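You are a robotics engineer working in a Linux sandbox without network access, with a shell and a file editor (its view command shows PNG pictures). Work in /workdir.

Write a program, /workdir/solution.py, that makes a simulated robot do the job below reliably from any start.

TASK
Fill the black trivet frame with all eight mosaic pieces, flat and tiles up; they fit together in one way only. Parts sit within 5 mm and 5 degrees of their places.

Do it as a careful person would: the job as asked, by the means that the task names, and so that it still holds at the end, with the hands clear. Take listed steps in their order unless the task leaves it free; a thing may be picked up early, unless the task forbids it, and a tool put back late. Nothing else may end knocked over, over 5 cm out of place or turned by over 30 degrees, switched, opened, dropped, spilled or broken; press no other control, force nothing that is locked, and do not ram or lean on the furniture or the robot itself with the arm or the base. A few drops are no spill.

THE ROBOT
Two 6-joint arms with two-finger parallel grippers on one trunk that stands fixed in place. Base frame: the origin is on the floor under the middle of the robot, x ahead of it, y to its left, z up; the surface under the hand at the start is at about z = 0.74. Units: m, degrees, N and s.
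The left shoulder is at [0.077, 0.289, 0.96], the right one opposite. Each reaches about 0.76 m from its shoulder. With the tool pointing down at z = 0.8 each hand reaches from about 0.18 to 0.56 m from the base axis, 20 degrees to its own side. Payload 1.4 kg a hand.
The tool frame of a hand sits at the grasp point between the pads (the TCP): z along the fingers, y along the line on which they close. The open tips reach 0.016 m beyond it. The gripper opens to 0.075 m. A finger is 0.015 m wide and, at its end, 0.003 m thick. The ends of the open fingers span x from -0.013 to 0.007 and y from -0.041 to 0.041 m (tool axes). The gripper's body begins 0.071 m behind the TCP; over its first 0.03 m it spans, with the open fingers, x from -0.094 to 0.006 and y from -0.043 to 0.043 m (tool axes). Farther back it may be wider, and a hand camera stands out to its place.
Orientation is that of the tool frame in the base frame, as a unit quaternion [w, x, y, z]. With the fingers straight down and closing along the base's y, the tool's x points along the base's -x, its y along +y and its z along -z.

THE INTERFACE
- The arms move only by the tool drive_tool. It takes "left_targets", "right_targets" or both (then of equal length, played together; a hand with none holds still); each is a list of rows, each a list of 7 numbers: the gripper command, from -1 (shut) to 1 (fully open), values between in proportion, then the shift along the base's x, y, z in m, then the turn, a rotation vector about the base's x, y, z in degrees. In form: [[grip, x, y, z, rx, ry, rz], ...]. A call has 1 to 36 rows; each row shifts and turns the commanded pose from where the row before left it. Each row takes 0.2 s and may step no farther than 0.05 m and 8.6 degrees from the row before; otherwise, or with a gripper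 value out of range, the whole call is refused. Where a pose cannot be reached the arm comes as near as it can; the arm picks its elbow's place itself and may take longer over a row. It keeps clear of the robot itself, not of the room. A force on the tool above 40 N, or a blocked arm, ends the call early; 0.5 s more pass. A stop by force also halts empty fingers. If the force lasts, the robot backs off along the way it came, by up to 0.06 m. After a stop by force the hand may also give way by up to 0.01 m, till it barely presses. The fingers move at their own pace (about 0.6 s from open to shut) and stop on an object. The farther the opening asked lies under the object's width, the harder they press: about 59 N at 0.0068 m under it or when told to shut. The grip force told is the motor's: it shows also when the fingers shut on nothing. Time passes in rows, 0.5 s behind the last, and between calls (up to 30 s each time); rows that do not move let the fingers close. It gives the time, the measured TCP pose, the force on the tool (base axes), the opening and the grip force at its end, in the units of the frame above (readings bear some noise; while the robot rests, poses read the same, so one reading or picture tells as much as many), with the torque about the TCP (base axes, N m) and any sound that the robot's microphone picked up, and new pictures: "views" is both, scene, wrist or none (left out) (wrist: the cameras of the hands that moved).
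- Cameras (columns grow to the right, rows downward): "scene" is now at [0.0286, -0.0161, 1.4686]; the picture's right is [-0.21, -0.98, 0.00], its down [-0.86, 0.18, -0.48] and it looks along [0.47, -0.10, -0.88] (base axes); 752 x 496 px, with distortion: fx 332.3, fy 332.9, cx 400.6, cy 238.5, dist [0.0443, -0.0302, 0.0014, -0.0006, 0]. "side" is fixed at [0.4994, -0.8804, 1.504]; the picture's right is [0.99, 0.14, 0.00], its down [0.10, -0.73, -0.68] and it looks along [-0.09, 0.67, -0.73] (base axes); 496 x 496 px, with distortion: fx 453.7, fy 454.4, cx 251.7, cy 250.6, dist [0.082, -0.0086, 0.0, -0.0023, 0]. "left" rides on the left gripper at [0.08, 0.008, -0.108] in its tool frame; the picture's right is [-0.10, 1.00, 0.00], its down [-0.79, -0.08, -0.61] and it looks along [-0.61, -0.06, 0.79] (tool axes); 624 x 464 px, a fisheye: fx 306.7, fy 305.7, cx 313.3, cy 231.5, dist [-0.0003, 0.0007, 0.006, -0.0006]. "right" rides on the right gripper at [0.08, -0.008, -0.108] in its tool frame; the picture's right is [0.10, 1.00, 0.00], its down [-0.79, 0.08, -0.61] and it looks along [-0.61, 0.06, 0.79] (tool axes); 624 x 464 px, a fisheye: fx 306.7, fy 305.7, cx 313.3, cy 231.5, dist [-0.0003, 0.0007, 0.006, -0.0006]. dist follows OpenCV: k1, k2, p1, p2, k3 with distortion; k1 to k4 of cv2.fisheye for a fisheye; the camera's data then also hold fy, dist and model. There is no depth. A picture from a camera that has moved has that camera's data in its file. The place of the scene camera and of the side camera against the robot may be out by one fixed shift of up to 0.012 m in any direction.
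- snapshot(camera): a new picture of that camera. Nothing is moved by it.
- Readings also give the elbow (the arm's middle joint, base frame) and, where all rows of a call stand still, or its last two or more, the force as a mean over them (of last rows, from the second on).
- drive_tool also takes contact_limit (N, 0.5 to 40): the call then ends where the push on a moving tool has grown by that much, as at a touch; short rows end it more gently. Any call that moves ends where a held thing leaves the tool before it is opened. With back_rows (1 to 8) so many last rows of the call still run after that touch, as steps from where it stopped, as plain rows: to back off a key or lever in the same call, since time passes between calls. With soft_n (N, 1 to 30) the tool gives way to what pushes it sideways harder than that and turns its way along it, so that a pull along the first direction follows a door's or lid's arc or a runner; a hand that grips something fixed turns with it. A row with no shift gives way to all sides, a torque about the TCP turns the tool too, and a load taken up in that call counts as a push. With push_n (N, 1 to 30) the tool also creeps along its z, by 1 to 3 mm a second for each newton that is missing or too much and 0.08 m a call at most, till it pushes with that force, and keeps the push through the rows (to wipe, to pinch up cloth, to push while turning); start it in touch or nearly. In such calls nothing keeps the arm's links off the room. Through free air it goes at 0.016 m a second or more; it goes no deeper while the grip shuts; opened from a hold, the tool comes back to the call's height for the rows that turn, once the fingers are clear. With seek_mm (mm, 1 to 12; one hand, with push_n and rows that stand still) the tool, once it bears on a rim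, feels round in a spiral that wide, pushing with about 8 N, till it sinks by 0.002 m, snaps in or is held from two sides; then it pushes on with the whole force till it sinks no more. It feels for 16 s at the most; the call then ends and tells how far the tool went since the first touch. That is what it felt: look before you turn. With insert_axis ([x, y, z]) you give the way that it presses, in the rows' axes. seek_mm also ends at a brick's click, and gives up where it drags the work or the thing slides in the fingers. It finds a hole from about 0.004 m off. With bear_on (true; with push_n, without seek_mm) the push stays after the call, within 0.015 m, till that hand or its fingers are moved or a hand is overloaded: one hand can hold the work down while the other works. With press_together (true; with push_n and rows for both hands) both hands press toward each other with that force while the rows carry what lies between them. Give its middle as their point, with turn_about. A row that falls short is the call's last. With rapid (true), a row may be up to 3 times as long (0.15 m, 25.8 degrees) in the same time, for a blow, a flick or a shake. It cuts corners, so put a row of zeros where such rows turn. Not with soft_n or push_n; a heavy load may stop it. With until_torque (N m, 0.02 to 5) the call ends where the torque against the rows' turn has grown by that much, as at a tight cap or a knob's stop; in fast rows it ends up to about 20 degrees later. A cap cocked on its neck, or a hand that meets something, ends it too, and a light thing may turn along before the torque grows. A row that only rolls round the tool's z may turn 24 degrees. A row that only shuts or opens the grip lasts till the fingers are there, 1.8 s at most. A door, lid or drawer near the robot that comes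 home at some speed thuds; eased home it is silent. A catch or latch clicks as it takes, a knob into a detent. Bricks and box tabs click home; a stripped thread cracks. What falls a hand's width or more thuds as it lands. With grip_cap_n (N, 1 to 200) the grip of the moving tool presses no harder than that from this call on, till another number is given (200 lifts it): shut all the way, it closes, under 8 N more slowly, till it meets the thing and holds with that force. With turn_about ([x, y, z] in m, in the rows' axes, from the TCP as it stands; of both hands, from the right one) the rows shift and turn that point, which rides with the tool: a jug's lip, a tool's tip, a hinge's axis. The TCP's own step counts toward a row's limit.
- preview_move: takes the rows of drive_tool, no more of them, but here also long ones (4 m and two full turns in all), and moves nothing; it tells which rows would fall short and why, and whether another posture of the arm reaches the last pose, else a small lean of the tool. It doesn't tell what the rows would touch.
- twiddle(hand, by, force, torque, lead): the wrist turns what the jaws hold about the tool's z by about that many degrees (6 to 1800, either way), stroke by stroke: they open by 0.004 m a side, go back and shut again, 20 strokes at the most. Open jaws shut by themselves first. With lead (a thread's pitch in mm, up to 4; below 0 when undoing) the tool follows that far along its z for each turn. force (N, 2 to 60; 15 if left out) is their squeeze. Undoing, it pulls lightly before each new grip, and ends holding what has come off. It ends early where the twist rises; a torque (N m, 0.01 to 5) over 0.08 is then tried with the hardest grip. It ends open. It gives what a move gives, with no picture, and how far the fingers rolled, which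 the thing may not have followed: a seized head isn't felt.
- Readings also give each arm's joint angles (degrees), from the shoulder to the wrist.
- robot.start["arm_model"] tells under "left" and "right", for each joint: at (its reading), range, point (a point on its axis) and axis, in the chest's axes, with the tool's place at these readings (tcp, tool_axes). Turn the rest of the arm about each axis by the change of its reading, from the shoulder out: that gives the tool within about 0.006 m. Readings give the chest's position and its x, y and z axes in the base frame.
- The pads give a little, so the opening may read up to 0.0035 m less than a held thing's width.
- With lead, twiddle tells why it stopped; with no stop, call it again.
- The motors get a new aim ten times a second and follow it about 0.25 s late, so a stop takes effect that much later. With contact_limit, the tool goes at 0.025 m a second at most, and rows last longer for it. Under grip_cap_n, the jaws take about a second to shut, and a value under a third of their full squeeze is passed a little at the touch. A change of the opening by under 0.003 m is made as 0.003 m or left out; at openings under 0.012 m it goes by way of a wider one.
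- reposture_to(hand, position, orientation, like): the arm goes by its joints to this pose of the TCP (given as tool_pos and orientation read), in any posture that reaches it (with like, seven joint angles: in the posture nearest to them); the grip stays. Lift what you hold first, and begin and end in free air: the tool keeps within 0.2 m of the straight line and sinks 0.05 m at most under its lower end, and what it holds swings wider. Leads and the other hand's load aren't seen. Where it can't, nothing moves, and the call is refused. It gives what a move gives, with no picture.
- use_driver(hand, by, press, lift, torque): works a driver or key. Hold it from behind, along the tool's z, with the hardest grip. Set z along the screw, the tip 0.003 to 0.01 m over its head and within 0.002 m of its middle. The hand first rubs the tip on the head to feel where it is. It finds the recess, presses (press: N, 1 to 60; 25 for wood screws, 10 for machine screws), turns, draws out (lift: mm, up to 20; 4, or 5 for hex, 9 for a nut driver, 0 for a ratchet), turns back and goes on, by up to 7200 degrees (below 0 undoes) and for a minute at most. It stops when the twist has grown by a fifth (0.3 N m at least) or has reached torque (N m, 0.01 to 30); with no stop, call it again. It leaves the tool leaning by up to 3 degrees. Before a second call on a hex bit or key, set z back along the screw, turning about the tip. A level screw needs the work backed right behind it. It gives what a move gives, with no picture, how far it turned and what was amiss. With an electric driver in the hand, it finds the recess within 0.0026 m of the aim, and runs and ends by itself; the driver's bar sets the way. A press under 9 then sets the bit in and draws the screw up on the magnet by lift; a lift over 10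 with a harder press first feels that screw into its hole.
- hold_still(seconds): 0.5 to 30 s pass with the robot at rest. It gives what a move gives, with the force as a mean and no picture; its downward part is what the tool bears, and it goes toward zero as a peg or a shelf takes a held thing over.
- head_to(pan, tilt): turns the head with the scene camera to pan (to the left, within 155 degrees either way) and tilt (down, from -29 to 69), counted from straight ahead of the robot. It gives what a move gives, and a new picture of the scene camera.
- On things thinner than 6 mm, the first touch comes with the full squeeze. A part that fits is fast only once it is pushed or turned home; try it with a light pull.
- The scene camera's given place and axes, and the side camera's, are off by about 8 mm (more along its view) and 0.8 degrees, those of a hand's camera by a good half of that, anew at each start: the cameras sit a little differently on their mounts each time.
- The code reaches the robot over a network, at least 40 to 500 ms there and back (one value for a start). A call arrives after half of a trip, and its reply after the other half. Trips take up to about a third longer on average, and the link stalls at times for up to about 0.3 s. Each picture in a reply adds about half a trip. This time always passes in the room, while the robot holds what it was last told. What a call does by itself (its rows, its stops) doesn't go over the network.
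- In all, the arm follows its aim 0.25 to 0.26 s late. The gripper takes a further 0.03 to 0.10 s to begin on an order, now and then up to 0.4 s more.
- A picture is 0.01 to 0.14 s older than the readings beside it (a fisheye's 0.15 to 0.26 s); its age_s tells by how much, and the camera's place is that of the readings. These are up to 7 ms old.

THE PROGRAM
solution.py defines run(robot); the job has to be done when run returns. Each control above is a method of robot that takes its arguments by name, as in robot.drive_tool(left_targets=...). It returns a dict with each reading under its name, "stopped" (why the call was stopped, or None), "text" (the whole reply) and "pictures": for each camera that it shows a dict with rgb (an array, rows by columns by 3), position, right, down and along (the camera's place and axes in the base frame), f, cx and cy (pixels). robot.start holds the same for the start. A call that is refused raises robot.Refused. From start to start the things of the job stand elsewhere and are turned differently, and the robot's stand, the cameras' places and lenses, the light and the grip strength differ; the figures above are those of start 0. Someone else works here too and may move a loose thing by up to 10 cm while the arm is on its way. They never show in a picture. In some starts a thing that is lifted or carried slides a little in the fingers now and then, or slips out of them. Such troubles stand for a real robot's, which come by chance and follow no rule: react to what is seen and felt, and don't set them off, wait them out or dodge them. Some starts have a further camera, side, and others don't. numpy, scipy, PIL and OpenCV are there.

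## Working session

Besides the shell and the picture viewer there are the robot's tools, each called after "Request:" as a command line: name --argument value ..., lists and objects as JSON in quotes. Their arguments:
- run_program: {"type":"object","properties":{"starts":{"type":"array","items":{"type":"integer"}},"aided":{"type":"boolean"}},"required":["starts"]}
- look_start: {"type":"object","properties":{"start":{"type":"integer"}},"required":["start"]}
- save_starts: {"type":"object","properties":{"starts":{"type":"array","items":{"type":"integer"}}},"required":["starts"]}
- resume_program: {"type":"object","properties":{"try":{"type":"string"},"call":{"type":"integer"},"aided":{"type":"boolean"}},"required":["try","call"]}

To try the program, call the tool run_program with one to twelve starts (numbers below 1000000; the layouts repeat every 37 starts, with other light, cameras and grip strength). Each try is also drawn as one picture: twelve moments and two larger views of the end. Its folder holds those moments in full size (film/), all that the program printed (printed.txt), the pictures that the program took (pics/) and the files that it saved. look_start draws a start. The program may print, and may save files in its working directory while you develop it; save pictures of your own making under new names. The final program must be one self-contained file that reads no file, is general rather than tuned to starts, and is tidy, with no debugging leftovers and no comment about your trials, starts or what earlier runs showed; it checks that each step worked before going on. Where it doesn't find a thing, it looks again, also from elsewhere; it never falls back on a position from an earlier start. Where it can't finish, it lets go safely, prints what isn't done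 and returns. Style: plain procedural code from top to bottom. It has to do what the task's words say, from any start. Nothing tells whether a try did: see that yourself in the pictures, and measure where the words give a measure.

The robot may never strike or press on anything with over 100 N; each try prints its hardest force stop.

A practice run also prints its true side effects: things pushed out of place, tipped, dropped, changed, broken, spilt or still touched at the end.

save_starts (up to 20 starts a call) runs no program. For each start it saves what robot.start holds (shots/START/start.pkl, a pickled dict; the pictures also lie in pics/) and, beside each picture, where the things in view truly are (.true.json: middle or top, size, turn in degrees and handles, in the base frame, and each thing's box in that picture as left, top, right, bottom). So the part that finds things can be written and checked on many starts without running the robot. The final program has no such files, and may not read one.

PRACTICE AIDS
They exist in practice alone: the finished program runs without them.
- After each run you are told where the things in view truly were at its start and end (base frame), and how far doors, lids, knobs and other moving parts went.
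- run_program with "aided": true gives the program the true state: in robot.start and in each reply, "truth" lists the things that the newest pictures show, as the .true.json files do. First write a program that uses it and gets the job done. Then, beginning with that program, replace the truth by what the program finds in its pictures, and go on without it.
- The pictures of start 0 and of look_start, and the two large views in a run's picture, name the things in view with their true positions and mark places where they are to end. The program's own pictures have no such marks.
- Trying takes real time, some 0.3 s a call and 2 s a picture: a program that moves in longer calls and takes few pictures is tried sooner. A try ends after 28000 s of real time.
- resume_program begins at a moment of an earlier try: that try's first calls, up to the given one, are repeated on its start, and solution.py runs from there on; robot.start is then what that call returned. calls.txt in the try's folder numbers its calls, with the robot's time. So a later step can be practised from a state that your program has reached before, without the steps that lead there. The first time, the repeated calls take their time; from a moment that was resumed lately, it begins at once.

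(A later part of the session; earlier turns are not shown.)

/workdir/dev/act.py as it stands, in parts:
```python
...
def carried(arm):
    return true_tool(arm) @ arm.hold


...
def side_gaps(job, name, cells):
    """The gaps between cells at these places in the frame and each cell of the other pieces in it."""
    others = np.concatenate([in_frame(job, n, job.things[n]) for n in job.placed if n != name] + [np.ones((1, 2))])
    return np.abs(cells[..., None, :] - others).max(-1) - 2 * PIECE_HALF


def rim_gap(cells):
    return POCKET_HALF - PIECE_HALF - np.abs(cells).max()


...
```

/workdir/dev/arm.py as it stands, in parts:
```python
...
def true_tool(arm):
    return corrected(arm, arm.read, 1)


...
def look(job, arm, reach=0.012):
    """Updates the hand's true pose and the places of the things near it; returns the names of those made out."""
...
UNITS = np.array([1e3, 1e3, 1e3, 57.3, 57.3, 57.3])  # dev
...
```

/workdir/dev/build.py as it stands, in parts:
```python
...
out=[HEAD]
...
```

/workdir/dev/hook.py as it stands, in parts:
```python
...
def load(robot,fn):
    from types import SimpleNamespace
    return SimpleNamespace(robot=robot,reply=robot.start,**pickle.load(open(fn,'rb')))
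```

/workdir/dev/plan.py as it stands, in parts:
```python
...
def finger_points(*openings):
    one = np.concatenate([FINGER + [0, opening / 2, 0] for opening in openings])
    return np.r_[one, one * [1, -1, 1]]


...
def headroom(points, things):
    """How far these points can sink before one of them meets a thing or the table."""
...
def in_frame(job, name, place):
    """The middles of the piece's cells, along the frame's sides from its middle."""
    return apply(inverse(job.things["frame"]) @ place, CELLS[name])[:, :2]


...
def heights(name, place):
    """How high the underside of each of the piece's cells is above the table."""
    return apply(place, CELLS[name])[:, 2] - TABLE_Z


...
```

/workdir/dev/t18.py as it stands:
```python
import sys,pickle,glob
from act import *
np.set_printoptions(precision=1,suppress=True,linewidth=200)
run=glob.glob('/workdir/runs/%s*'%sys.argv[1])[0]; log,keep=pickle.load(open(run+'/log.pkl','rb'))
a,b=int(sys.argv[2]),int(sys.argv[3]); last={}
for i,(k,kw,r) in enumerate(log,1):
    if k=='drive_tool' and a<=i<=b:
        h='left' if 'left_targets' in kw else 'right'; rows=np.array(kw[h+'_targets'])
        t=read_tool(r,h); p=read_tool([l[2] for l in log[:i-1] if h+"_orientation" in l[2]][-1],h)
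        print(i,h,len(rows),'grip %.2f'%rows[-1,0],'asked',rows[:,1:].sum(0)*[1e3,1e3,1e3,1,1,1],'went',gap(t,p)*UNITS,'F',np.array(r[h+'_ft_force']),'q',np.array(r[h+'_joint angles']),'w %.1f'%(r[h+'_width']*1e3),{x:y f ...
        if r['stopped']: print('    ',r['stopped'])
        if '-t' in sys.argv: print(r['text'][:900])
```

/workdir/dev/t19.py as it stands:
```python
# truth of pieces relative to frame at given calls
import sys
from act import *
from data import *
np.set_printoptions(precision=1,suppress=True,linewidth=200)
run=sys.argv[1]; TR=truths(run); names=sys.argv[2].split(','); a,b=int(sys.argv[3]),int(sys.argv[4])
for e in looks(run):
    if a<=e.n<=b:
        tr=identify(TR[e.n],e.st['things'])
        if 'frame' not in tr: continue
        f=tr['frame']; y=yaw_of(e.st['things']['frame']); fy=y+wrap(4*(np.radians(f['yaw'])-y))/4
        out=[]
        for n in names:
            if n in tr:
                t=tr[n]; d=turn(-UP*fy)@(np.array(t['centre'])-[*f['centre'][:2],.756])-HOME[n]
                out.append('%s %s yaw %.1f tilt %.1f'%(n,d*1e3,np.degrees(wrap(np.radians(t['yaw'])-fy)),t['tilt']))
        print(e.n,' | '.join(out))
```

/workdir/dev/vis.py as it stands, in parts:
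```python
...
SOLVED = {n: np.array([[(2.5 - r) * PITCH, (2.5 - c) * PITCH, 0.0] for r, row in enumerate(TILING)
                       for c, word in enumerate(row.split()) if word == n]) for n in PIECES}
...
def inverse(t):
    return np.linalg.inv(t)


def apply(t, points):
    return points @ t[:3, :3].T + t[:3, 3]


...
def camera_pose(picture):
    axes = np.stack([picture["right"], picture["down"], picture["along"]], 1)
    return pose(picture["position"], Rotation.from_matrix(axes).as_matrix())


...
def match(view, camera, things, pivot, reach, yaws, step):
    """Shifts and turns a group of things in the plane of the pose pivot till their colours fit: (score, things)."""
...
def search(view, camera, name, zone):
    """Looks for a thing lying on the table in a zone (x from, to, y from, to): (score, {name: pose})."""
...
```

Request:
run_program --starts '[202,208]' --aided true

```text
start 202: the program ran to its end; ended at 476 s after 271 calls; force stops 0; side effects: none; picture: runs/032_start202/film.png
truly, at the start (base frame, m): trivet frame middle [0.445, -0.236, 0.747], turned 101.0 degrees; mosaic piece middle [0.366, -0.508, 0.748], turned -96.0 degrees; mosaic piece middle [0.67, 0.213, 0.748], turned 171.0 degrees; mosaic piece middle [0.537, -0.417, 0.748], turned -86.0 degrees; mosaic piece middle [0.386, -0.065, 0.748], turned -149.0 degrees; mosaic piece middle [0.406, -0.415, 0.748], turned -82.0 degrees; mosaic piece middle [0.428, 0.132, 0.748], turned -63.0 degrees; mosaic piece middle [0.47, -0.555, 0.748], turned -103.0 degrees; mosaic piece middle [0.515, 0.003, 0.748], turned -39.0 degrees
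truly, at the end (base frame, m): trivet frame middle [0.445, -0.236, 0.747], turned 101.0 degrees; mosaic piece middle [0.465, -0.208, 0.756], turned 11.0 degrees; mosaic piece middle [0.396, -0.26, 0.756], turned 11.0 degrees; mosaic piece middle [0.397, -0.193, 0.756], turned 10.0 degrees; mosaic piece middle [0.464, -0.273, 0.756], turned 11.0 degrees; mosaic piece middle [0.502, -0.266, 0.756], turned 11.0 degrees; mosaic piece middle [0.414, -0.283, 0.756], turned 11.0 degrees; mosaic piece middle [0.43, -0.227, 0.756], turned 11.0 degrees; mosaic piece middle [0.476, -0.193, 0.756], turned 11.0 degrees

start 208: the program ran to its end; ended at 551 s after 327 calls; force stops 0; side effects: none; picture: runs/032_start208/film.png
truly, at the start (base frame, m): trivet frame middle [0.449, -0.062, 0.747], turned 86.0 degrees; mosaic piece middle [0.47, -0.476, 0.748], turned 14.0 degrees; mosaic piece middle [0.31, 0.257, 0.748], turned 156.0 degrees; mosaic piece middle [0.295, -0.456, 0.748], turned 166.0 degrees; mosaic piece middle [0.273, -0.148, 0.748], turned 26.0 degrees; mosaic piece middle [0.501, -0.232, 0.748], turned 171.0 degrees; mosaic piece middle [0.294, 0.028, 0.748], turned -103.0 degrees; mosaic piece middle [0.363, -0.285, 0.748], turned -55.0 degrees; mosaic piece middle [0.446, 0.123, 0.748], turned -101.0 degrees; leaflet middle [0.671, -0.04, 0.873], turned 90.0 degrees
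truly, at the end (base frame, m): trivet frame middle [0.449, -0.061, 0.747], turned 86.0 degrees; mosaic piece middle [0.421, -0.085, 0.756], turned 176.0 degrees; mosaic piece middle [0.503, -0.051, 0.756], turned 176.0 degrees; mosaic piece middle [0.484, -0.115, 0.756], turned 176.0 degrees; mosaic piece middle [0.44, -0.021, 0.756], turned 177.0 degrees; mosaic piece middle [0.4, -0.018, 0.756], turned 175.0 degrees; mosaic piece middle [0.492, -0.025, 0.756], turned 176.0 degrees; mosaic piece middle [0.461, -0.073, 0.756], turned 176.0 degrees; mosaic piece middle [0.407, -0.096, 0.756], turned 176.0 degrees
truly, parts that move: gift carton front top flap turns from 90 (shut) to 0 (open) degrees: 0 at the start, 0 to 0 on the way, 0 at the end; gift carton left top flap turns from 90 (shut) to 0 (open) degrees: 0 at the start, 0 to 0 on the way, 0 at the end
```

```bash
cd /workdir && cp dev/old/sol_031.py solution.py && cat runs/031_start202/pics/276_right.json | head -c 900; echo; python - <<'EOF'
import json,glob,numpy as np
np.set_printoptions(precision=1,suppress=True,linewidth=200)
p0=None
for n in range(254,330):
    try: j=json.load(open('runs/031_start202/pics/%03d_right.json'%n))
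    except: continue
    p=np.array(j['position'])*1e3
    if n==262: p0=p
    print(n,p,np.array(j['along'])*57.3)
EOF
grep -n "home\|enter\|held red\|seated\|!call" runs/032_start202/out.txt | tail -50 | cut -c1-200
```

```text
{"position": [0.5336, -0.3106, 0.8472], "right": [-0.9561, -0.2784, -0.0916], "down": [-0.1993, 0.3884, 0.8997], "along": [-0.2149, 0.8784, -0.4269], "f": 306.7, "cx": 313.3, "cy": 231.5, "fy": 305.7, "dist": [-0.0003, 0.0007, 0.006, -0.0006], "model": "fisheye", "age_s": 0.209}
254 [ 470.7 -111.   855.4] [ 27.4  43.3 -25.6]
256 [ 532.  -292.   872.8] [-12.8  49.  -26.8]
260 [ 537.3 -299.6  858.6] [-12.7  49.8 -25.3]
262 [ 537.7 -300.1  849.6] [-12.7  49.8 -25.3]
266 [ 534.6 -309.   844.8] [-12.9  50.3 -24.3]
270 [ 533.9 -310.2  847.8] [-12.3  50.4 -24.3]
274 [ 534.  -310.6  849. ] [-12.3  50.2 -24.7]
276 [ 533.6 -310.6  847.2] [-12.3  50.3 -24.5]
279 [ 533.6 -310.   845.5] [-12.4  50.4 -24.4]
281 [ 532.2 -309.9  843.5] [-12.4  50.4 -24.3]
283 [ 530.6 -310.2  839.5] [-12.5  50.4 -24.2]
285 [ 529.7 -310.9  836.4] [-12.5  50.5 -24. ]
287 [ 532.6 -310.4  843.9] [-11.9  50.9 -23.5]
289 [ 532.2 -310.6  842.6] [-11.9  50.9 -23.5]
291 [ 530.8 -310.5  839.7] [-12.1  50.9 -23.3]
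293 [ 529.2 -310.7  835. ] [-12.2  51.  -23.1]
296 [ 349.4 -123.2  840.6] [ 40.4  32.5 -24.5]
301 [ 346.2 -120.3  861. ] [ 42.2  32.6 -21. ]
303 [ 358.2 -110.   914.8] [ 38.4  29.6 -30.6]
305 [ 356.7 -111.   868.7] [ 37.9  29.4 -31.3]
314 [ 357.9 -110.6  867.1] [ 37.5  29.2 -32.1]
316 [ 525.7 -287.9  882.4] [-10.7  45.6 -33.1]
321 [ 530.9 -291.7  872.5] [-11.1  46.1 -32.1]
323 [ 531.6 -292.   866.1] [-10.9  46.2 -32.1]
325 [ 531.1 -291.5  863.6] [-11.1  46.4 -31.8]
327 [ 530.9 -291.1  862.5] [-11.2  46.4 -31.8]
329 [ 530.5 -291.5  861.3] [-11.1  46.4 -31.7]
172:[162]   enter free -11.1 of 1.0 off [  1.8 -12.2  36.5  -0.1  -0.1  -0.8] levels [36.5 36.6 36.6 36.5 36.5]
175:[166]   enter free 0.8 of 1.0 off [ 0.5 -0.1 29.9  0.1  0.   0.1] levels [30.  29.9 29.8 30.  29.8]
178:[168]   enter free 0.2 of 1.0 off [ 1.   1.  18.6  0.1 -0.1  0.1] levels [18.7 18.6 18.5 18.6 18.5]
179:[168]   home 0 rim -4.2 off 7.0 depth 6.2 levels [18.7 18.6 18.5 18.6 18.5]
182:[170]   home 1 rim 2.1 off 0.7 depth 4.7 levels [17.1 17.  16.9 17.  16.9]
185:[172]   home 2 rim 2.3 off 0.5 depth 3.5 levels [15.9 15.9 15.9 15.8 15.8]
188:[174]   home 3 rim 2.5 off 0.3 depth -0.1 levels [12.3 12.2 12.1 12.2 12. ]
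190:[177]   seated? grey 57/0.90 rim 1.7 side 0.4 off 2.3
202:[190]   enter free -11.7 of 3.5 off [  4.1 -15.   39.8  -0.5  -0.8  -0.9] levels [39.8 40.1 39.5]
205:[193]   enter free 2.4 of 3.5 off [-0.7 -1.2 31.1 -0.3 -0.1 -0.1] levels [31.  31.2 31. ]
208:[195]   enter free 2.6 of 3.4 off [ 1.4 -0.6 19.1 -0.5 -0.3 -0.2] levels [19.  19.2 18.9]
209:[195]   home 0 rim 22.4 off 4.6 depth 4.3 levels [19.  19.2 18.9]
212:[197]   home 1 rim 25.1 off 1.9 depth 4.5 levels [19.7 19.7 19.9]
215:[199]   home 2 rim 25.0 off 2.3 depth 1.9 levels [17.1 17.1 17.3]
217:[202]   seated? yellow 36/1.00 rim 25.1 side 0.4 off 1.9
225:[212] held red 43/0.85 [ 1.5 -0.2 -0.1  0.2  1.   0.2]
227:[214] held red 45/0.92 [-0.5  0.3  1.   0.3 -0.8 -0.2]
229:[214]   enter free -1.6 of 3.9 off [-7.5  4.3 40.5 -0.  -0.7  1.3] levels [40.7 40.8 40.9 40.4 40.1]
230:[217] held red 45/0.92 [-0.2  0.1  0.3  0.1 -0.1  0. ]
232:[217]   enter free 4.4 of 3.8 off [-0.7  0.5 31.1  0.  -0.1 -0. ] levels [31.2 31.2 31.2 31.1 31.1]
233:[219] held red 45/0.92 [-0.1  0.   0.1 -0.  -0.  -0. ]
235:[219]   enter free 3.8 of 3.8 off [-1.4  0.2 20.5 -0.   0.2  0. ] levels [20.4 20.4 20.4 20.5 20.5]
236:[219]   home 0 rim -4.7 off 7.5 depth 6.6 levels [20.4 20.4 20.4 20.5 20.5]
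237:[222] held red 45/0.88 [-0.5 -0.   0.8 -0.3 -0.2 -0.4]
239:[222]   home 1 rim -0.5 off 3.3 depth 5.0 levels [18.4 18.2 17.9 18.7 18.9]
240:[226] held red 45/0.88 [ 0.2 -0.1 -0.3  0.1  0.1  0.1]
242:[226]   home 2 rim -0.2 off 3.0 depth 6.0 levels [20.  19.5 19.1 20.1 20.2]
243:[230] held red 45/0.90 [ 0.6 -0.1 -0.8  0.1  0.1  0. ]
245:[230]   home 3 rim 0.8 off 2.0 depth 6.5 levels [20.9 20.5 20.2 20.8 20.8]
246:[232] held red 45/0.91 [-0.1  0.1  0.1 -0.   0.  -0. ]
248:[232]   home 4 rim 0.8 off 2.0 depth 3.2 levels [17.6 17.3 17.  17.4 17.3]
249:[234] held red 45/0.91 [ 0.1  0.  -0.1  0.   0.1  0.1]
251:[234]   home 5 rim 1.0 off 1.8 depth 0.3 levels [14.8 14.5 14.2 14.6 14.4]
253:[237]   seated? red 60/0.90 rim 2.3 side 0.1 off 2.2
265:[251]   enter free -1.3 of 3.1 off [ 3.4 -5.1 39.   0.3 -0.2 -0.7] levels [39.2 39.1 39.  38.8]
268:[254]   enter free 3.4 of 2.8 off [-0.5 -0.4 31.   0.   0.3  0.1] levels [30.9 31.1 31.2 31.2]
271:[256]   enter free 2.7 of 3.1 off [ 0.5  0.1 19.3 -0.1  0.4  0.1] levels [19.1 19.3 19.5 19.5]
272:[256]   home 0 rim -3.8 off 6.6 depth 4.3 levels [19.1 19.3 19.5 19.5]
275:[260]   home 1 rim 1.1 off 1.7 depth 4.8 levels [19.6 19.6 19.6 19.6]
278:[263]   home 2 rim 1.8 off 1.0 depth 5.0 levels [19.8 19.8 19.9 19.8]
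281:[265]   home 3 rim 1.6 off 1.2 depth 1.2 levels [16.  16.1 16.3 16.1]
283:[268]   seated? blue 48/0.83 rim 0.4 side 0.5 off 1.2
286:[270]   seated? white 48/1.00 rim -0.5 side 1.0 off 1.5
287:[270]   seated? green 60/0.93 rim 0.2 side 0.1 off 0.8
288:[270]   seated? teal 60/0.88 rim 0.2 side 0.1 off 1.5
289:[270]   seated? orange 60/1.00 rim 26.3 side -0.1 off 1.1
290:[270]   seated? grey 47/0.97 rim -0.3 side 0.0 off 2.1
291:[270]   seated? yellow 36/0.96 rim 28.5 side -0.1 off 1.9
292:[270]   seated? red 52/0.97 rim 1.9 side 0.2 off 2.1
293:[270]   seated? blue 48/1.00 rim 0.0 side 0.7 off 1.0
```

```bash
cd /workdir && python - <<'EOF'
import cv2,numpy as np
ims=[]
for n in (262,266,270,276,285,293):
    i=cv2.imread('runs/031_start202/pics/%d_right.png'%n)[100:300,220:480]
    i=cv2.resize(i,None,fx=2,fy=2,interpolation=cv2.INTER_CUBIC); i=(255*(i/255.)**0.7).astype(np.uint8); cv2.putText(i,str(n),(3,15),0,0.5,(0,255,255),1); ims.append(i)
cv2.imwrite('/tmp/m3.png',np.vstack([np.hstack(ims[:3]),np.hstack(ims[3:])]))
EOF
```

```text
(no output)
```

View /tmp/m3.png

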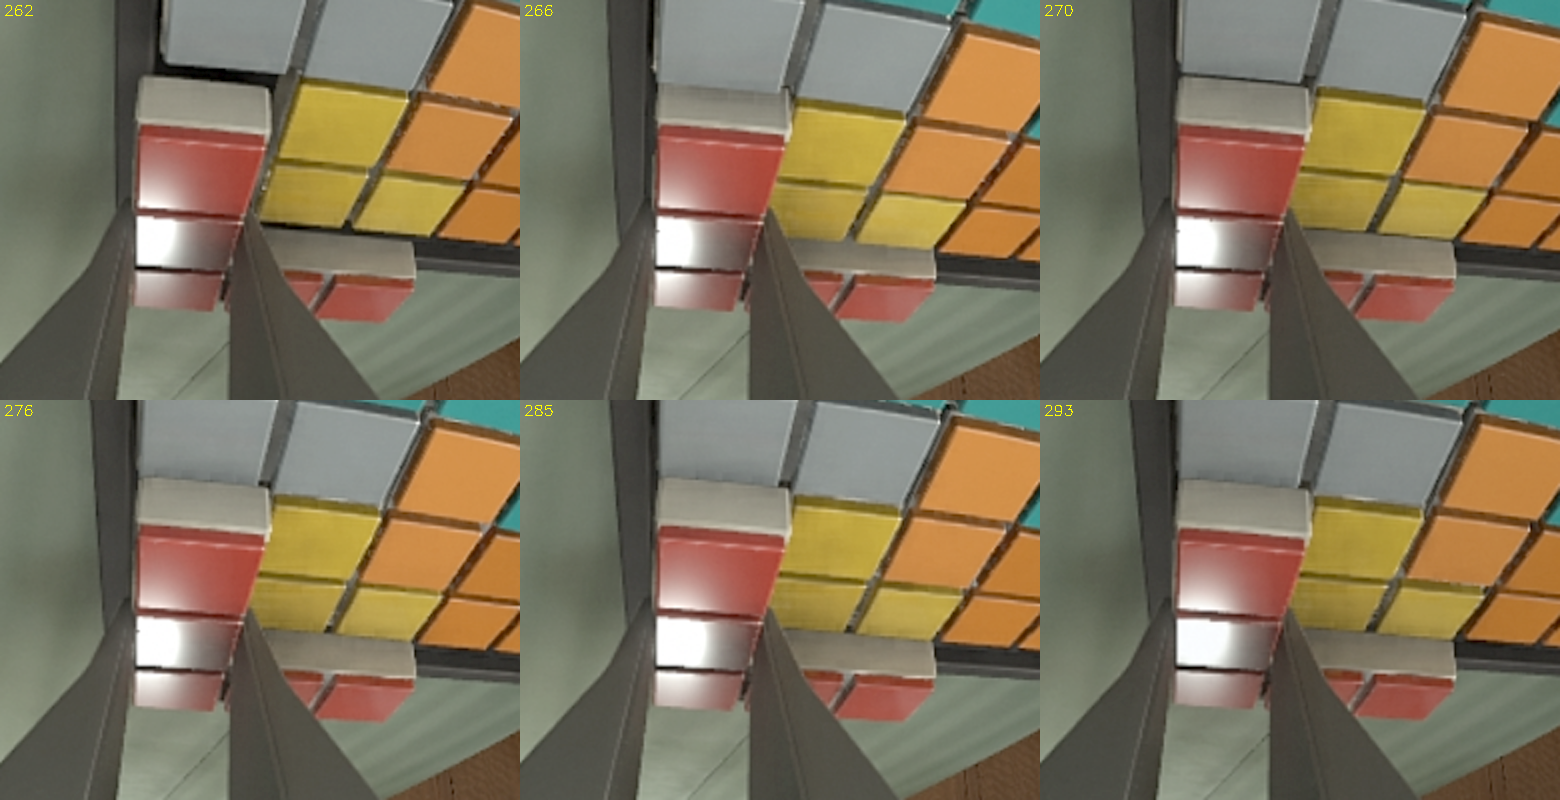

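```bash
cd /workdir/dev && cat > t27.py <<'EOF'
# replay looks of an unaided run's pictures, from the state of a shim run of the same start
import sys,pickle,json,cv2,glob
import arm as A
from act import *
import act
np.set_printoptions(precision=1,suppress=True,linewidth=200)
shim,call,run=sys.argv[1],int(sys.argv[2]),sys.argv[3]; ns=[int(x) for x in sys.argv[4:]]
log,keep=pickle.load(open('/workdir/runs/%s/log.pkl'%shim,'rb'))
n,hand,reach,st,pic=[k for k in keep if k[0]==call][0]
job=SimpleNamespace(**st); a=job.arms[hand]
nominal=inverse(a.read)@camera_pose(pic)
class R:
    def snapshot(s,camera): return {'pictures':{camera:s.p}}
job.robot=R()
A.LOG=lambda *x,view=None: print('    ',*x)
for n in ns:
    p=json.load(open('/workdir/runs/%s/pics/%03d_%s.json'%(run,n,hand))); p['rgb']=cv2.imread('/workdir/runs/%s/pics/%03d_%s.png'%(run,n,hand))[...,::-1].copy()
    job.robot.p=p; a.read=camera_pose(p)@inverse(nominal)
    look(job,a,0.03 if n==ns[0] else 0.012)
    if a.held:
        c=in_frame(job,a.held,carried(a)); lv=heights(a.held,carried(a))
        f=apply(true_tool(a),finger_points(a.gripped,a.gripped+0.01))
        print(n,'levels',lv*1e3,'rim %.1f'%(rim_gap(c)*1e3),'side %.1f'%(side_gaps(job,a.held,c).min()*1e3),'head %.1f'%(1e3*headroom(f,{k:job.things[k] for k in ['frame']+job.placed})),'err',a.error*UNITS,'cells',((c-SOLVED[a.held][:,:2])*1e3).ravel())
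EOF
python t27.py 032_start202 214 031_start202 256 260 262 266 270 274 276 279 281 283 285 287 289 291 293 296 2>&1 | grep -v "look\|held" | cut -c1-220; python t27.py 032_start202 214 031_start202 256 260 262 266 270 274 276 285| grep "look\|held" | cut -c1-200 | tail -6
```

```text
256 levels [39.8 40.7 41.6 39.6 39.3] rim -10.3 side 0.5 head 24.3 err [ 0.   0.  -2.  -2.8  3.1 -2.9] cells [-1.9 11.3 -1.5 11.3 -1.2 11.3 -1.9 10.9 -1.9 10.6]
260 levels [29.8 30.1 30.3 29.9 29.9] rim -5.0 side 3.7 head 13.6 err [ 0.   0.  -2.4 -2.9  3.1 -2.7] cells [2.2 6.  2.3 6.  2.3 6.  2.2 6.  2.2 5.9]
262 levels [21.4 21.6 21.9 21.4 21.3] rim -4.6 side 3.4 head 5.0 err [ 0.   0.  -1.9 -2.9  3.1 -2.8] cells [2.9 5.5 2.8 5.5 2.8 5.6 2.9 5.6 2.9 5.6]
266 levels [18.9 18.6 18.4 18.8 18.8] rim 0.5 side 0.3 head 1.9 err [ 0.   0.  -2.5 -2.9  3.1 -2.5] cells [-2.5  0.5 -2.3  0.5 -2.   0.5 -2.5  0.2 -2.5 -0. ]
270 levels [22.1 21.7 21.3 22.1 22.1] rim 0.4 side 1.2 head 5.5 err [ 0.   0.  -2.  -2.9  3.  -2.5] cells [-1.3  0.5 -1.4  0.5 -1.4  0.5 -1.3  0.5 -1.3  0.6]
274 levels [22.4 22.4 22.4 22.4 22.3] rim 2.3 side -1.7 head 5.9 err [ 0.   0.  -1.7 -3.   3.1 -2.6] cells [-1.3 -2.5 -1.4 -2.5 -1.5 -2.5 -1.3 -2.5 -1.3 -2.4]
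276 levels [22.5 22.4 22.2 22.4 22.3] rim 2.2 side -1.7 head 5.8 err [ 0.   0.  -0.6 -3.   3.1 -2.7] cells [-1.2 -2.6 -1.4 -2.6 -1.5 -2.6 -1.2 -2.4 -1.2 -2.3]
279 levels [22.3 22.2 22.  22.3 22.3] rim 2.2 side -1.7 head 5.7 err [ 0.   0.   0.8 -3.   3.  -2.7] cells [-1.2 -2.3 -1.4 -2.3 -1.6 -2.3 -1.2 -2.1 -1.2 -1.9]
281 levels [22.2 22.1 22.  22.2 22.2] rim 2.0 side -1.5 head 5.6 err [ 0.   0.   2.5 -2.9  2.7 -2.8] cells [-1.  -2.4 -1.3 -2.4 -1.6 -2.4 -1.  -2.1 -1.  -1.8]
283 levels [22.2 22.1 21.9 22.3 22.3] rim 1.7 side -1.5 head 5.5 err [ 0.   0.   6.2 -3.   2.2 -2.7] cells [-0.7 -2.4 -1.1 -2.4 -1.4 -2.4 -0.7 -2.1 -0.7 -1.7]
285 levels [22.2 22.  21.9 22.2 22.2] rim 1.4 side -1.5 head 5.4 err [ 0.   0.   8.8 -2.9  2.  -2.7] cells [-0.4 -2.3 -0.9 -2.3 -1.3 -2.3 -0.4 -1.9 -0.4 -1.4]
287 levels [22.5 22.4 22.3 22.5 22.5] rim 1.1 side -1.3 head 5.7 err [ 0.   0.   0.3 -3.1  2.9 -2.7] cells [-0.1 -2.2 -0.7 -2.2 -1.4 -2.1 -0.1 -1.5 -0.1 -0.9]
289 levels [22.4 22.3 22.2 22.4 22.4] rim 1.0 side -1.4 head 5.5 err [ 0.   0.   1.3 -3.   2.8 -2.7] cells [ 0.  -2.1 -0.6 -2.1 -1.2 -2.1  0.  -1.5  0.1 -0.9]
291 levels [22.3 22.2 22.1 22.3 22.4] rim 0.8 side -1.3 head 5.4 err [ 0.   0.   3.7 -3.1  2.5 -2.6] cells [ 0.2 -1.8 -0.5 -1.8 -1.1 -1.8  0.2 -1.2  0.2 -0.5]
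293 levels [22.4 22.3 22.2 22.3 22.3] rim 0.6 side -1.4 head 5.3 err [ 0.   0.   7.9 -3.   2.  -2.7] cells [ 0.4 -1.7 -0.4 -1.7 -1.1 -1.7  0.4 -1.   0.4 -0.2]
296 levels [23.9 24.3 24.6 24.4 25. ] rim -177.7 side 111.0 head 31.0 err [ 0.   0.   7.9 -3.   2.  -2.7] cells [ -3.9 130.1 -28.2 146.9 -52.5 163.8  13.  154.4  29.8 178.7]
     held red 43/0.83 [ 0.4  0.  -0.4  0.2  0.3 -0.1]
     look frame 33/1.00 white 44/1.00 green 36/0.99 teal 56/0.96 orange 60/0.99 grey 41/0.89 yellow 21/1.00
     held red 42/0.86 [ 0.1 -0.1 -0.1  0.   0.  -0. ]
     look frame 33/1.00 white 44/1.00 green 36/0.98 teal 56/0.97 orange 60/0.99 grey 41/0.89 yellow 21/1.00
     held red 43/0.83 [ 0.1  0.  -0.2 -0.   0.4  0. ]
     look frame 33/0.97 white 43/1.00 green 35/1.00 teal 56/0.98 orange 60/1.00 grey 40/0.86 yellow 21/0.98
```

```bash
cd /workdir/dev && cat > t28.py <<'EOF'
# strain (true z - command z, against the first look of a seating) over all seatings of shim runs
import sys,pickle,glob,re
from act import *
np.set_printoptions(precision=1,suppress=True,linewidth=220)
allmax=[]
for run in sorted(sum((glob.glob('/workdir/runs/%s*'%r) for r in sys.argv[1:]),[])):
    try: log,keep=pickle.load(open(run+'/log.pkl','rb'))
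    except Exception as e: continue
    txt=open(run+'/out.txt').read().split('\n')
    info={}
    for l in txt:
        m=re.match(r'\[(\d+)\]   (enter|home) (.*) levels \[(.*)\]',l)
        if m: info.setdefault(int(m[1]),(m[2],np.array(m[4].split(),float)))
    seq=[];last=None
    def flush():
        if seq:
            s=np.array([x[2] for x in seq])*1e3; s-=s[0]; allmax.append(s.max())
            if s.max()>5.0 or len(seq)>13: print(run[-14:],seq[0][0],seq[0][3],' '.join('%s%.0f/%.1f'%(info[x[0]][0][0],info[x[0]][1].mean(),v) for x,v in zip(seq,s)))
    for k,k2 in zip(keep,keep[1:]):
        n,h,_,st,_=k
        a=st['arms'][h]
        if n in info and a.held:
            if seq and (a.held!=seq[0][3] or n-seq[-1][0]>12): flush(); seq=[]
            seq.append((n,h,a.read[2,3]+k2[3]['arms'][h].error[2]-a.command[2,3],a.held))
    flush()
print(len(allmax),np.percentile(allmax,[50,75,90,95,99,100]))
EOF
python t28.py 026 027 028 029 032 | cut -c1-260
```

```text
ns/026_start16 184 red e36/0.0 e30/-0.0 e19/0.1 h19/-1.4 h20/1.8 h19/1.1 h19/-0.2 h20/1.4 h20/2.0 h20/1.5 h20/1.9 h20/3.1 h20/2.5 h19/1.9
ns/029_start70 187 grey e34/0.0 e30/-2.2 e23/1.6 e30/-3.0 e23/1.2 e29/-2.5 e32/0.8 e20/1.5 e29/-4.2 e23/0.2 e19/0.5 e29/-2.8 e23/1.3 e19/1.1 h17/-4.9 h23/0.9 h16/1.5
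s/032_start208 257 blue e37/0.0 e31/-0.0 e21/1.5 h18/-3.6 h24/3.0 h24/-3.3 h24/-3.2 h24/-3.4 h24/-3.6 h23/-3.5 h24/3.2 h23/9.6 h23/16.0 h23/21.7
328 [ 0.6  1.3  2.   2.5  3.4 21.7]
```

```bash
cd /workdir && grep -n "enter\|home\|Trouble\|!call\|seated? blue\|askew\|set down\|plan" runs/032_start208/out.txt | sed -n '/\[257\]/,$p' | cut -c1-170 | head -50; cd dev; python t18.py 032_start208 260 300 | cut -c1-170; python t19.py 032_start208 blue,red,orange,white 257 310; grep -h "home" ../runs/02[6-9]*/out.txt | python -c "
import sys,re,numpy as np
L=np.array([np.array(re.search(r'levels \[(.*)\]',l)[1].split(),float).max() for l in sys.stdin if ' home 0 ' not in l])
print(len(L),np.histogram(L,np.arange(10,27))[0])"
```

```text
267:[257]   enter free 0.0 of 3.4 off [-2.6  4.3 37.1  0.7  0.6 -0.4] levels [37.2 36.9 36.6 36.9]
270:[260]   enter free 2.1 of 3.4 off [ 0.   1.9 31.   0.3 -0.2  0.1] levels [30.9 31.  31.  31.2]
273:[262]   enter free 2.6 of 2.9 off [-0.2  1.7 20.9  0.2 -0.  -0.3] levels [20.9 20.9 20.9 20.9]
274:[262]   home 0 rim -4.0 off 6.8 depth 3.9 levels [20.9 20.9 20.9 20.9]
277:[264]   home 1 rim -0.4 off 3.2 depth 1.7 levels [17.8 18.1 18.4 18.7]
280:[268]   home 2 rim 2.0 off 0.8 depth 6.7 levels [23.9 23.9 23.8 23.6]
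281:   !call 269 drive_tool stopped in row 4 (right hand): the force on the tool changed by as much as was asked; the commanded pose now l []
284:[270]   home 3 rim 1.9 off 0.9 depth 7.1 levels [24.3 24.2 24.1 23.8]
285:   !call 271 drive_tool stopped in row 4 (right hand): the force on the tool changed by as much as was asked; the commanded pose now l []
288:[272]   home 4 rim 2.1 off 0.8 depth 7.1 levels [24.5 24.4 24.3 23.6]
289:   !call 273 drive_tool stopped in row 4 (right hand): the force on the tool changed by as much as was asked; the commanded pose now l []
292:[274]   home 5 rim 2.0 off 0.8 depth 6.9 levels [24. 24. 24. 23.]
293:   !call 275 drive_tool stopped in row 3 (right hand): the force on the tool changed by as much as was asked; the commanded pose now l []
296:[276]   home 6 rim 2.2 off 0.6 depth 6.9 levels [23.7 23.9 24.  22.8]
297:   !call 277 drive_tool stopped in row 4 (right hand): the force on the tool changed by as much as was asked; the commanded pose now l []
300:[278]   home 7 rim 2.1 off 0.7 depth 6.8 levels [23.6 23.7 23.7 22.6]
303:[280]   home 8 rim 2.2 off 0.7 depth 6.8 levels [23.7 23.8 23.8 22.7]
306:[282]   home 9 rim 2.1 off 0.7 depth 6.6 levels [23.3 23.3 23.3 22.3]
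309:[284]   home 10 rim 2.6 off 0.9 depth 6.5 levels [23.8 23.6 23.3 22.6]
312:[286]   home 11 rim 3.0 off 1.4 depth 5.8 levels [23.9 23.4 22.9 23. ]
315:Trouble: blue does not get past the rim
319:[292]   set down [-0.9 -0.8 -0.8 -0.9]
322:[295] plan blue right 37 lean 14 cost 2.3 direct
324:[297] plan blue right 37 lean 14 cost 2.3 direct
332:[306]   enter free 3.4 of 4.0 off [ -1.4 -10.   34.9  -0.5   1.1   0.6] levels [35.5 35.  34.5 34.3]
335:[311]   enter free 4.5 of 4.2 off [ 0.8  0.2 29.1 -0.4 -0.6 -0.1] levels [28.9 29.2 29.5 29.3]
338:[313]   enter free 2.9 of 4.3 off [-1.5 -0.5 20.9 -0.2  0.1 -0. ] levels [21.  20.9 20.9 20.8]
339:[313]   home 0 rim -3.3 off 6.1 depth 4.5 levels [21.  20.9 20.9 20.8]
342:[315]   home 1 rim 0.4 off 2.4 depth 1.8 levels [18.8 18.5 18.2 17.9]
345:[319]   home 2 rim 2.0 off 0.8 depth 3.1 levels [20.1 20.1 20.2 20.3]
348:[321]   home 3 rim 2.8 off 0.2 depth 0.5 levels [17.5 17.4 17.3 17.2]
350:[324]   seated? blue 47/0.86 rim 2.0 side 0.2 off 1.5
360:[326]   seated? blue 48/0.81 rim 1.5 side -0.1 off 1.8
261 right 5 grip -1.00 asked [ -0.  -0. -12.   0.  -0.  -0.] went [ -0.8  -0.1 -11.4  -0.1   0.2  -0.1] F [-3.8 -0.9  0.2] q [20.  60.3  0.  57.  55.3 91.8 30. ] w 50.4 {
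263 right 3 grip -1.00 asked [-6.4  6.1  2.9 -0.   0.3 -0.3] went [-6.1  4.8 -0.7 -0.1  0.1  0.4] F [-5.5 -2.2 -2.2] q [20.8 59.4  0.  59.  54.3 91.9 30.3] w 50.4 {'conta
265 right 2 grip -1.00 asked [-1.4  2.8  1.7 -0.5  0.9  0. ] went [-1.1  4.   4.2 -0.4  0.5 -0.1] F [-10.   -4.5   0.6] q [21.3 60.   0.  56.8 56.6 92.2 30.9] w 50.4 {'co
266 right 2 grip -1.00 asked [-0.4 -0.3 -2.6 -0.1  0.2  0. ] went [ 0.  -0.2 -0.4  0.   0.1  0. ] F [0.3 0.2 2.8] q [21.3 60.1  0.  56.8 56.6 92.1 30.9] w 50.4 {'contact_
267 right 2 grip -1.00 asked [-0.4 -0.2 -0.4 -0.1  0.1  0. ] went [ 0.   0.  -0.3  0.   0.1  0.1] F [-7.5 -2.   2.8] q [21.3 60.5  0.  56.1 57.2 92.1 30.8] w 50.4 {'conta
269 right 4 grip -1.00 asked [ 0.   0.  -6.7 -0.   0.   0. ] went [ 0.4 -0.4  0.6  0.1 -0.  -0.1] F [-7.2 -3.7  1.6] q [21.2 60.3  0.  56.3 57.  92.  30.8] w 50.4 {'conta
     stopped in row 4 (right hand): the force on the tool changed by as much as was asked; the commanded pose now lies on the row's line, as far along as the tool got
271 right 4 grip -1.00 asked [ 0.   0.  -7.1  0.   0.  -0. ] went [-0.3  0.2 -0.1  0.   0.   0. ] F [-6.8 -2.7 -0.1] q [21.3 60.3  0.  56.3 57.1 92.  30.8] w 50.4 {'conta
     stopped in row 4 (right hand): the force on the tool changed by as much as was asked; the commanded pose now lies on the row's line, as far along as the tool got
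273 right 4 grip -1.00 asked [-0.  -0.  -7.1 -0.   0.   0. ] went [-0.2  0.6  0.  -0.  -0.   0.2] F [-3.1 -1.3  1.7] q [21.3 60.3  0.  56.3 57.  92.  30.8] w 50.4 {'conta
     stopped in row 4 (right hand): the force on the tool changed by as much as was asked; the commanded pose now lies on the row's line, as far along as the tool got
275 right 4 grip -1.00 asked [ 0.   0.  -6.9 -0.  -0.  -0. ] went [-0.1 -0.1  0.2  0.1 -0.2 -0.1] F [-0.4 -0.8  0.3] q [21.3 60.   0.  56.9 56.5 91.9 30.8] w 50.4 {'conta
     stopped in row 3 (right hand): the force on the tool changed by as much as was asked; the commanded pose now lies on the row's line, as far along as the tool got
277 right 4 grip -1.00 asked [-0.  -0.  -6.9 -0.   0.   0. ] went [-0.1  0.1 -0.3  0.1  0.1  0. ] F [-3.3 -1.8  0.9] q [21.3 59.9  0.  57.1 56.4 91.9 30.8] w 50.4 {'conta
     stopped in row 4 (right hand): the force on the tool changed by as much as was asked; the commanded pose now lies on the row's line, as far along as the tool got
279 right 4 grip -1.00 asked [ 0.  -0.  -6.8  0.  -0.  -0. ] went [-0.2  0.  -1.5 -0.1  0.   0.1] F [4.3 0.2 9.1] q [21.3 60.1  0.  57.1 56.3 91.9 30.8] w 50.4 {'contact_
281 right 4 grip -1.00 asked [ 0.  -0.  -6.8  0.   0.   0. ] went [-0.3 -0.2 -1.9  0.2  0.2  0. ] F [ 1.3 -0.3 17.9] q [21.2 60.2  0.  57.2 56.1 91.7 30.8] w 50.4 {'conta
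283 right 3 grip -1.00 asked [-0.  -0.  -6.6  0.  -0.  -0. ] went [-0.6  0.1 -1.7  0.3  0.2 -0.1] F [ 0.8 -1.6 24.1] q [21.2 60.3  0.  57.6 55.7 91.4 30.7] w 50.4 {'conta
285 right 3 grip -1.00 asked [-0.  -0.  -6.5  0.  -0.   0. ] went [-1.6 -0.5 -3.3 -0.1  0.3  0.2] F [-2.1 -4.2 28. ] q [21.2 60.5  0.  58.  55.5 91.2 30.5] w 50.4 {'conta
287 right 3 grip -1.00 asked [-0.  -0.  -5.8 -0.  -0.   0. ] went [-1.6 -0.3 -4.6  0.   0.5  0. ] F [ 1.1 -2.1 30.4] q [21.2 60.9  0.  58.3 55.2 91.2 30.5] w 50.4 {'conta
289 right 24 grip -1.00 asked [ -41.2 -231.6   30.3   -1.7   -1.1    3.9] went [ -37.1 -232.2   10.2   -2.2   -2.3    3.1] F [0.5 0.9 1.2] q [-5.9 41.9  0.  91.3 38.8 90.
291 right 5 grip -1.00 asked [  4.5  -8.4 -13.6   0.4  -0.3  -0.1] went [  3.5  -6.8 -13.3   0.3  -0.2   0.3] F [-4.2  1.9  0.3] q [-6.9 44.1  0.  90.9 36.9 89.5 -0.9] w 
292 right 4 grip -1.00 asked [  0.   0. -12.   0.  -0.  -0.] went [  0.3   0.1 -10.5  -0.   -0.2  -0. ] F [2.2 0.2 3.5] q [-6.9 45.3  0.  91.4 35.  89.4 -0.9] w 50.4 {'co
293 right 2 grip 0.63 asked [0. 0. 0. 0. 0. 0.] went [ 0.   0.2 -0.3 -0.   0.1  0.1] F [-0.1  0.6  2. ] q [-6.8 45.3  0.  91.4 35.  89.5 -0.9] w 61.3 {}
294 right 8 grip 0.63 asked [ 0.  0. 45. -0. -0.  0.] went [ 1.1  0.  40.6  0.   0.   0. ] F [-0.3 -0.1 -3.6] q [-6.8 41.1  0.  88.5 42.2 89.5 -0.9] w 61.3 {}
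296 right 6 grip 1.00 asked [-25.3 -12.5  26.9   1.   -9.6  -0.1] went [-27.  -13.3  27.5   1.2  -9.1  -0.1] F [ 3.9 -1.7 -0.6] q [-10.2  26.4   0.  106.2  30.5  86.3  -3
298 right 5 grip 0.09 asked [ -1.8   0.4 -42.6   0.4   0.1   0.4] went [ -1.2   0.6 -39.    0.3  -0.6   0.3] F [-0.7  0.3  2.5] q [-10.4  30.4   0.  110.5  21.6  85.8  -4
300 right 4 grip 0.09 asked [ -1.   -0.5 -12.2   0.1   0.1   0.2] went [  0.1  -0.5 -12.7  -0.    0.3   0.1] F [-3.7  1.3  1.4] q [-10.4  32.4   0.  110.8  19.7  85.8  -4
257 red [-1.5 -2.3  0. ] yaw 0.0 tilt 0.0 | orange [-1.9 -0.   0. ] yaw 0.0 tilt 0.0 | white [-1.2  0.3  0. ] yaw 0.0 tilt 0.0
260 red [-1.5 -2.3  0. ] yaw 0.0 tilt 0.0 | orange [-1.9 -0.   0. ] yaw 0.0 tilt 0.0 | white [-1.2  0.3  0. ] yaw 0.0 tilt 0.0
262 red [-1.5 -2.3  0. ] yaw 0.0 tilt 0.0 | orange [-1.9 -0.   0. ] yaw 0.0 tilt 0.0 | white [-1.2  0.3  0. ] yaw 0.0 tilt 0.0
264 red [ 0.5 -2.2  0. ] yaw 0.0 tilt 0.0 | orange [ 0.1 -0.9  0. ] yaw -1.0 tilt 0.0 | white [-1.2  0.3  0. ] yaw 0.0 tilt 0.0
268 red [ 0.5 -2.2  0. ] yaw 0.0 tilt 0.0 | orange [ 1.1 -0.8  0. ] yaw 0.0 tilt 0.0 | white [-1.2  0.3  0. ] yaw 0.0 tilt 0.0
270 red [ 0.5 -2.2  0. ] yaw 0.0 tilt 0.0 | orange [ 1.1 -0.8  0. ] yaw 0.0 tilt 0.0 | white [-1.2  0.3  0. ] yaw 0.0 tilt 0.0
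272 red [ 0.5 -2.2  0. ] yaw 0.0 tilt 0.0 | orange [ 1.1 -0.8  0. ] yaw 0.0 tilt 0.0 | white [-1.2  0.3  0. ] yaw 0.0 tilt 0.0
274 red [ 0.5 -2.2  0. ] yaw 0.0 tilt 0.0 | orange [ 1.1 -0.8  0. ] yaw 0.0 tilt 0.0 | white [-1.2  0.3  0. ] yaw 0.0 tilt 0.0
276 red [ 0.5 -2.2  0. ] yaw 0.0 tilt 0.0 | orange [ 1.1 -0.8  0. ] yaw 0.0 tilt 0.0 | white [-1.2 -0.7  0. ] yaw 0.0 tilt 0.0
278 red [ 0.5 -2.2  0. ] yaw 0.0 tilt 0.0 | orange [ 1.1 -0.8  0. ] yaw 0.0 tilt 0.0 | white [-1.2 -0.7  0. ] yaw 0.0 tilt 0.0
280 red [ 0.5 -2.2  0. ] yaw 0.0 tilt 0.0 | orange [ 1.1 -0.8  0. ] yaw 0.0 tilt 0.0 | white [-1.2 -0.7  0. ] yaw 0.0 tilt 0.0
282 red [ 0.5 -2.2  0. ] yaw 0.0 tilt 0.0 | orange [ 1.1 -0.8  0. ] yaw 0.0 tilt 0.0 | white [-1.2 -0.7  0. ] yaw 0.0 tilt 0.0
284 red [ 0.5 -2.2  0. ] yaw 0.0 tilt 0.0 | orange [ 1.1 -0.8  0. ] yaw 0.0 tilt 0.0 | white [-1.2 -0.7  0. ] yaw 0.0 tilt 0.0
286 red [ 0.5 -1.2  0. ] yaw 0.0 tilt 0.0 | orange [1.1 0.2 0. ] yaw 0.0 tilt 0.0 | white [-1.2  0.3  0. ] yaw 0.0 tilt 0.0
288 red [ 0.5 -1.2  0. ] yaw 0.0 tilt 0.0 | orange [1.1 0.2 0. ] yaw 0.0 tilt 0.0 | white [-1.2  0.3  0. ] yaw 0.0 tilt 0.0
290 red [ 0.5 -1.2  0. ] yaw 0.0 tilt 0.0 | orange [1.1 0.2 0. ] yaw 0.0 tilt 0.0 | white [-1.2  0.3  0. ] yaw 0.0 tilt 0.0
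295 blue [ 24.1 232.7  -8. ] yaw 4.0 tilt 0.0 | red [ 0.5 -1.2  0. ] yaw 0.0 tilt 0.0 | orange [1.1 0.2 0. ] yaw 0.0 tilt 0.0 | white [-1.2  0.3  0. ] yaw 0.0 tilt 0.0
297 blue [ 24.1 232.7  -8. ] yaw 4.0 tilt 0.0 | red [ 0.5 -1.2  0. ] yaw 0.0 tilt 0.0 | orange [1.1 0.2 0. ] yaw 0.0 tilt 0.0 | white [-1.2  0.3  0. ] yaw 0.0 tilt 0.0
299 blue [ 24.1 232.7  -8. ] yaw 4.0 tilt 0.0 | red [ 0.5 -1.2  0. ] yaw 0.0 tilt 0.0 | orange [1.1 0.2 0. ] yaw 0.0 tilt 0.0 | white [-1.2  0.3  0. ] yaw 0.0 tilt 0.0
304 blue [ 24.1 232.7  15. ] yaw 3.0 tilt 0.0 | red [ 0.5 -1.2  0. ] yaw 0.0 tilt 0.0 | orange [1.1 0.2 0. ] yaw 0.0 tilt 0.0 | white [-1.2  0.3  0. ] yaw 0.0 tilt 0.0
306 red [ 0.5 -1.2  0. ] yaw 0.0 tilt 0.0 | orange [1.1 0.2 0. ] yaw 0.0 tilt 0.0 | white [-1.2  0.3  0. ] yaw 0.0 tilt 0.0
765 [ 11  17   9   6  27  62  81  86 132 165  69   7   4   2   0   0]
```

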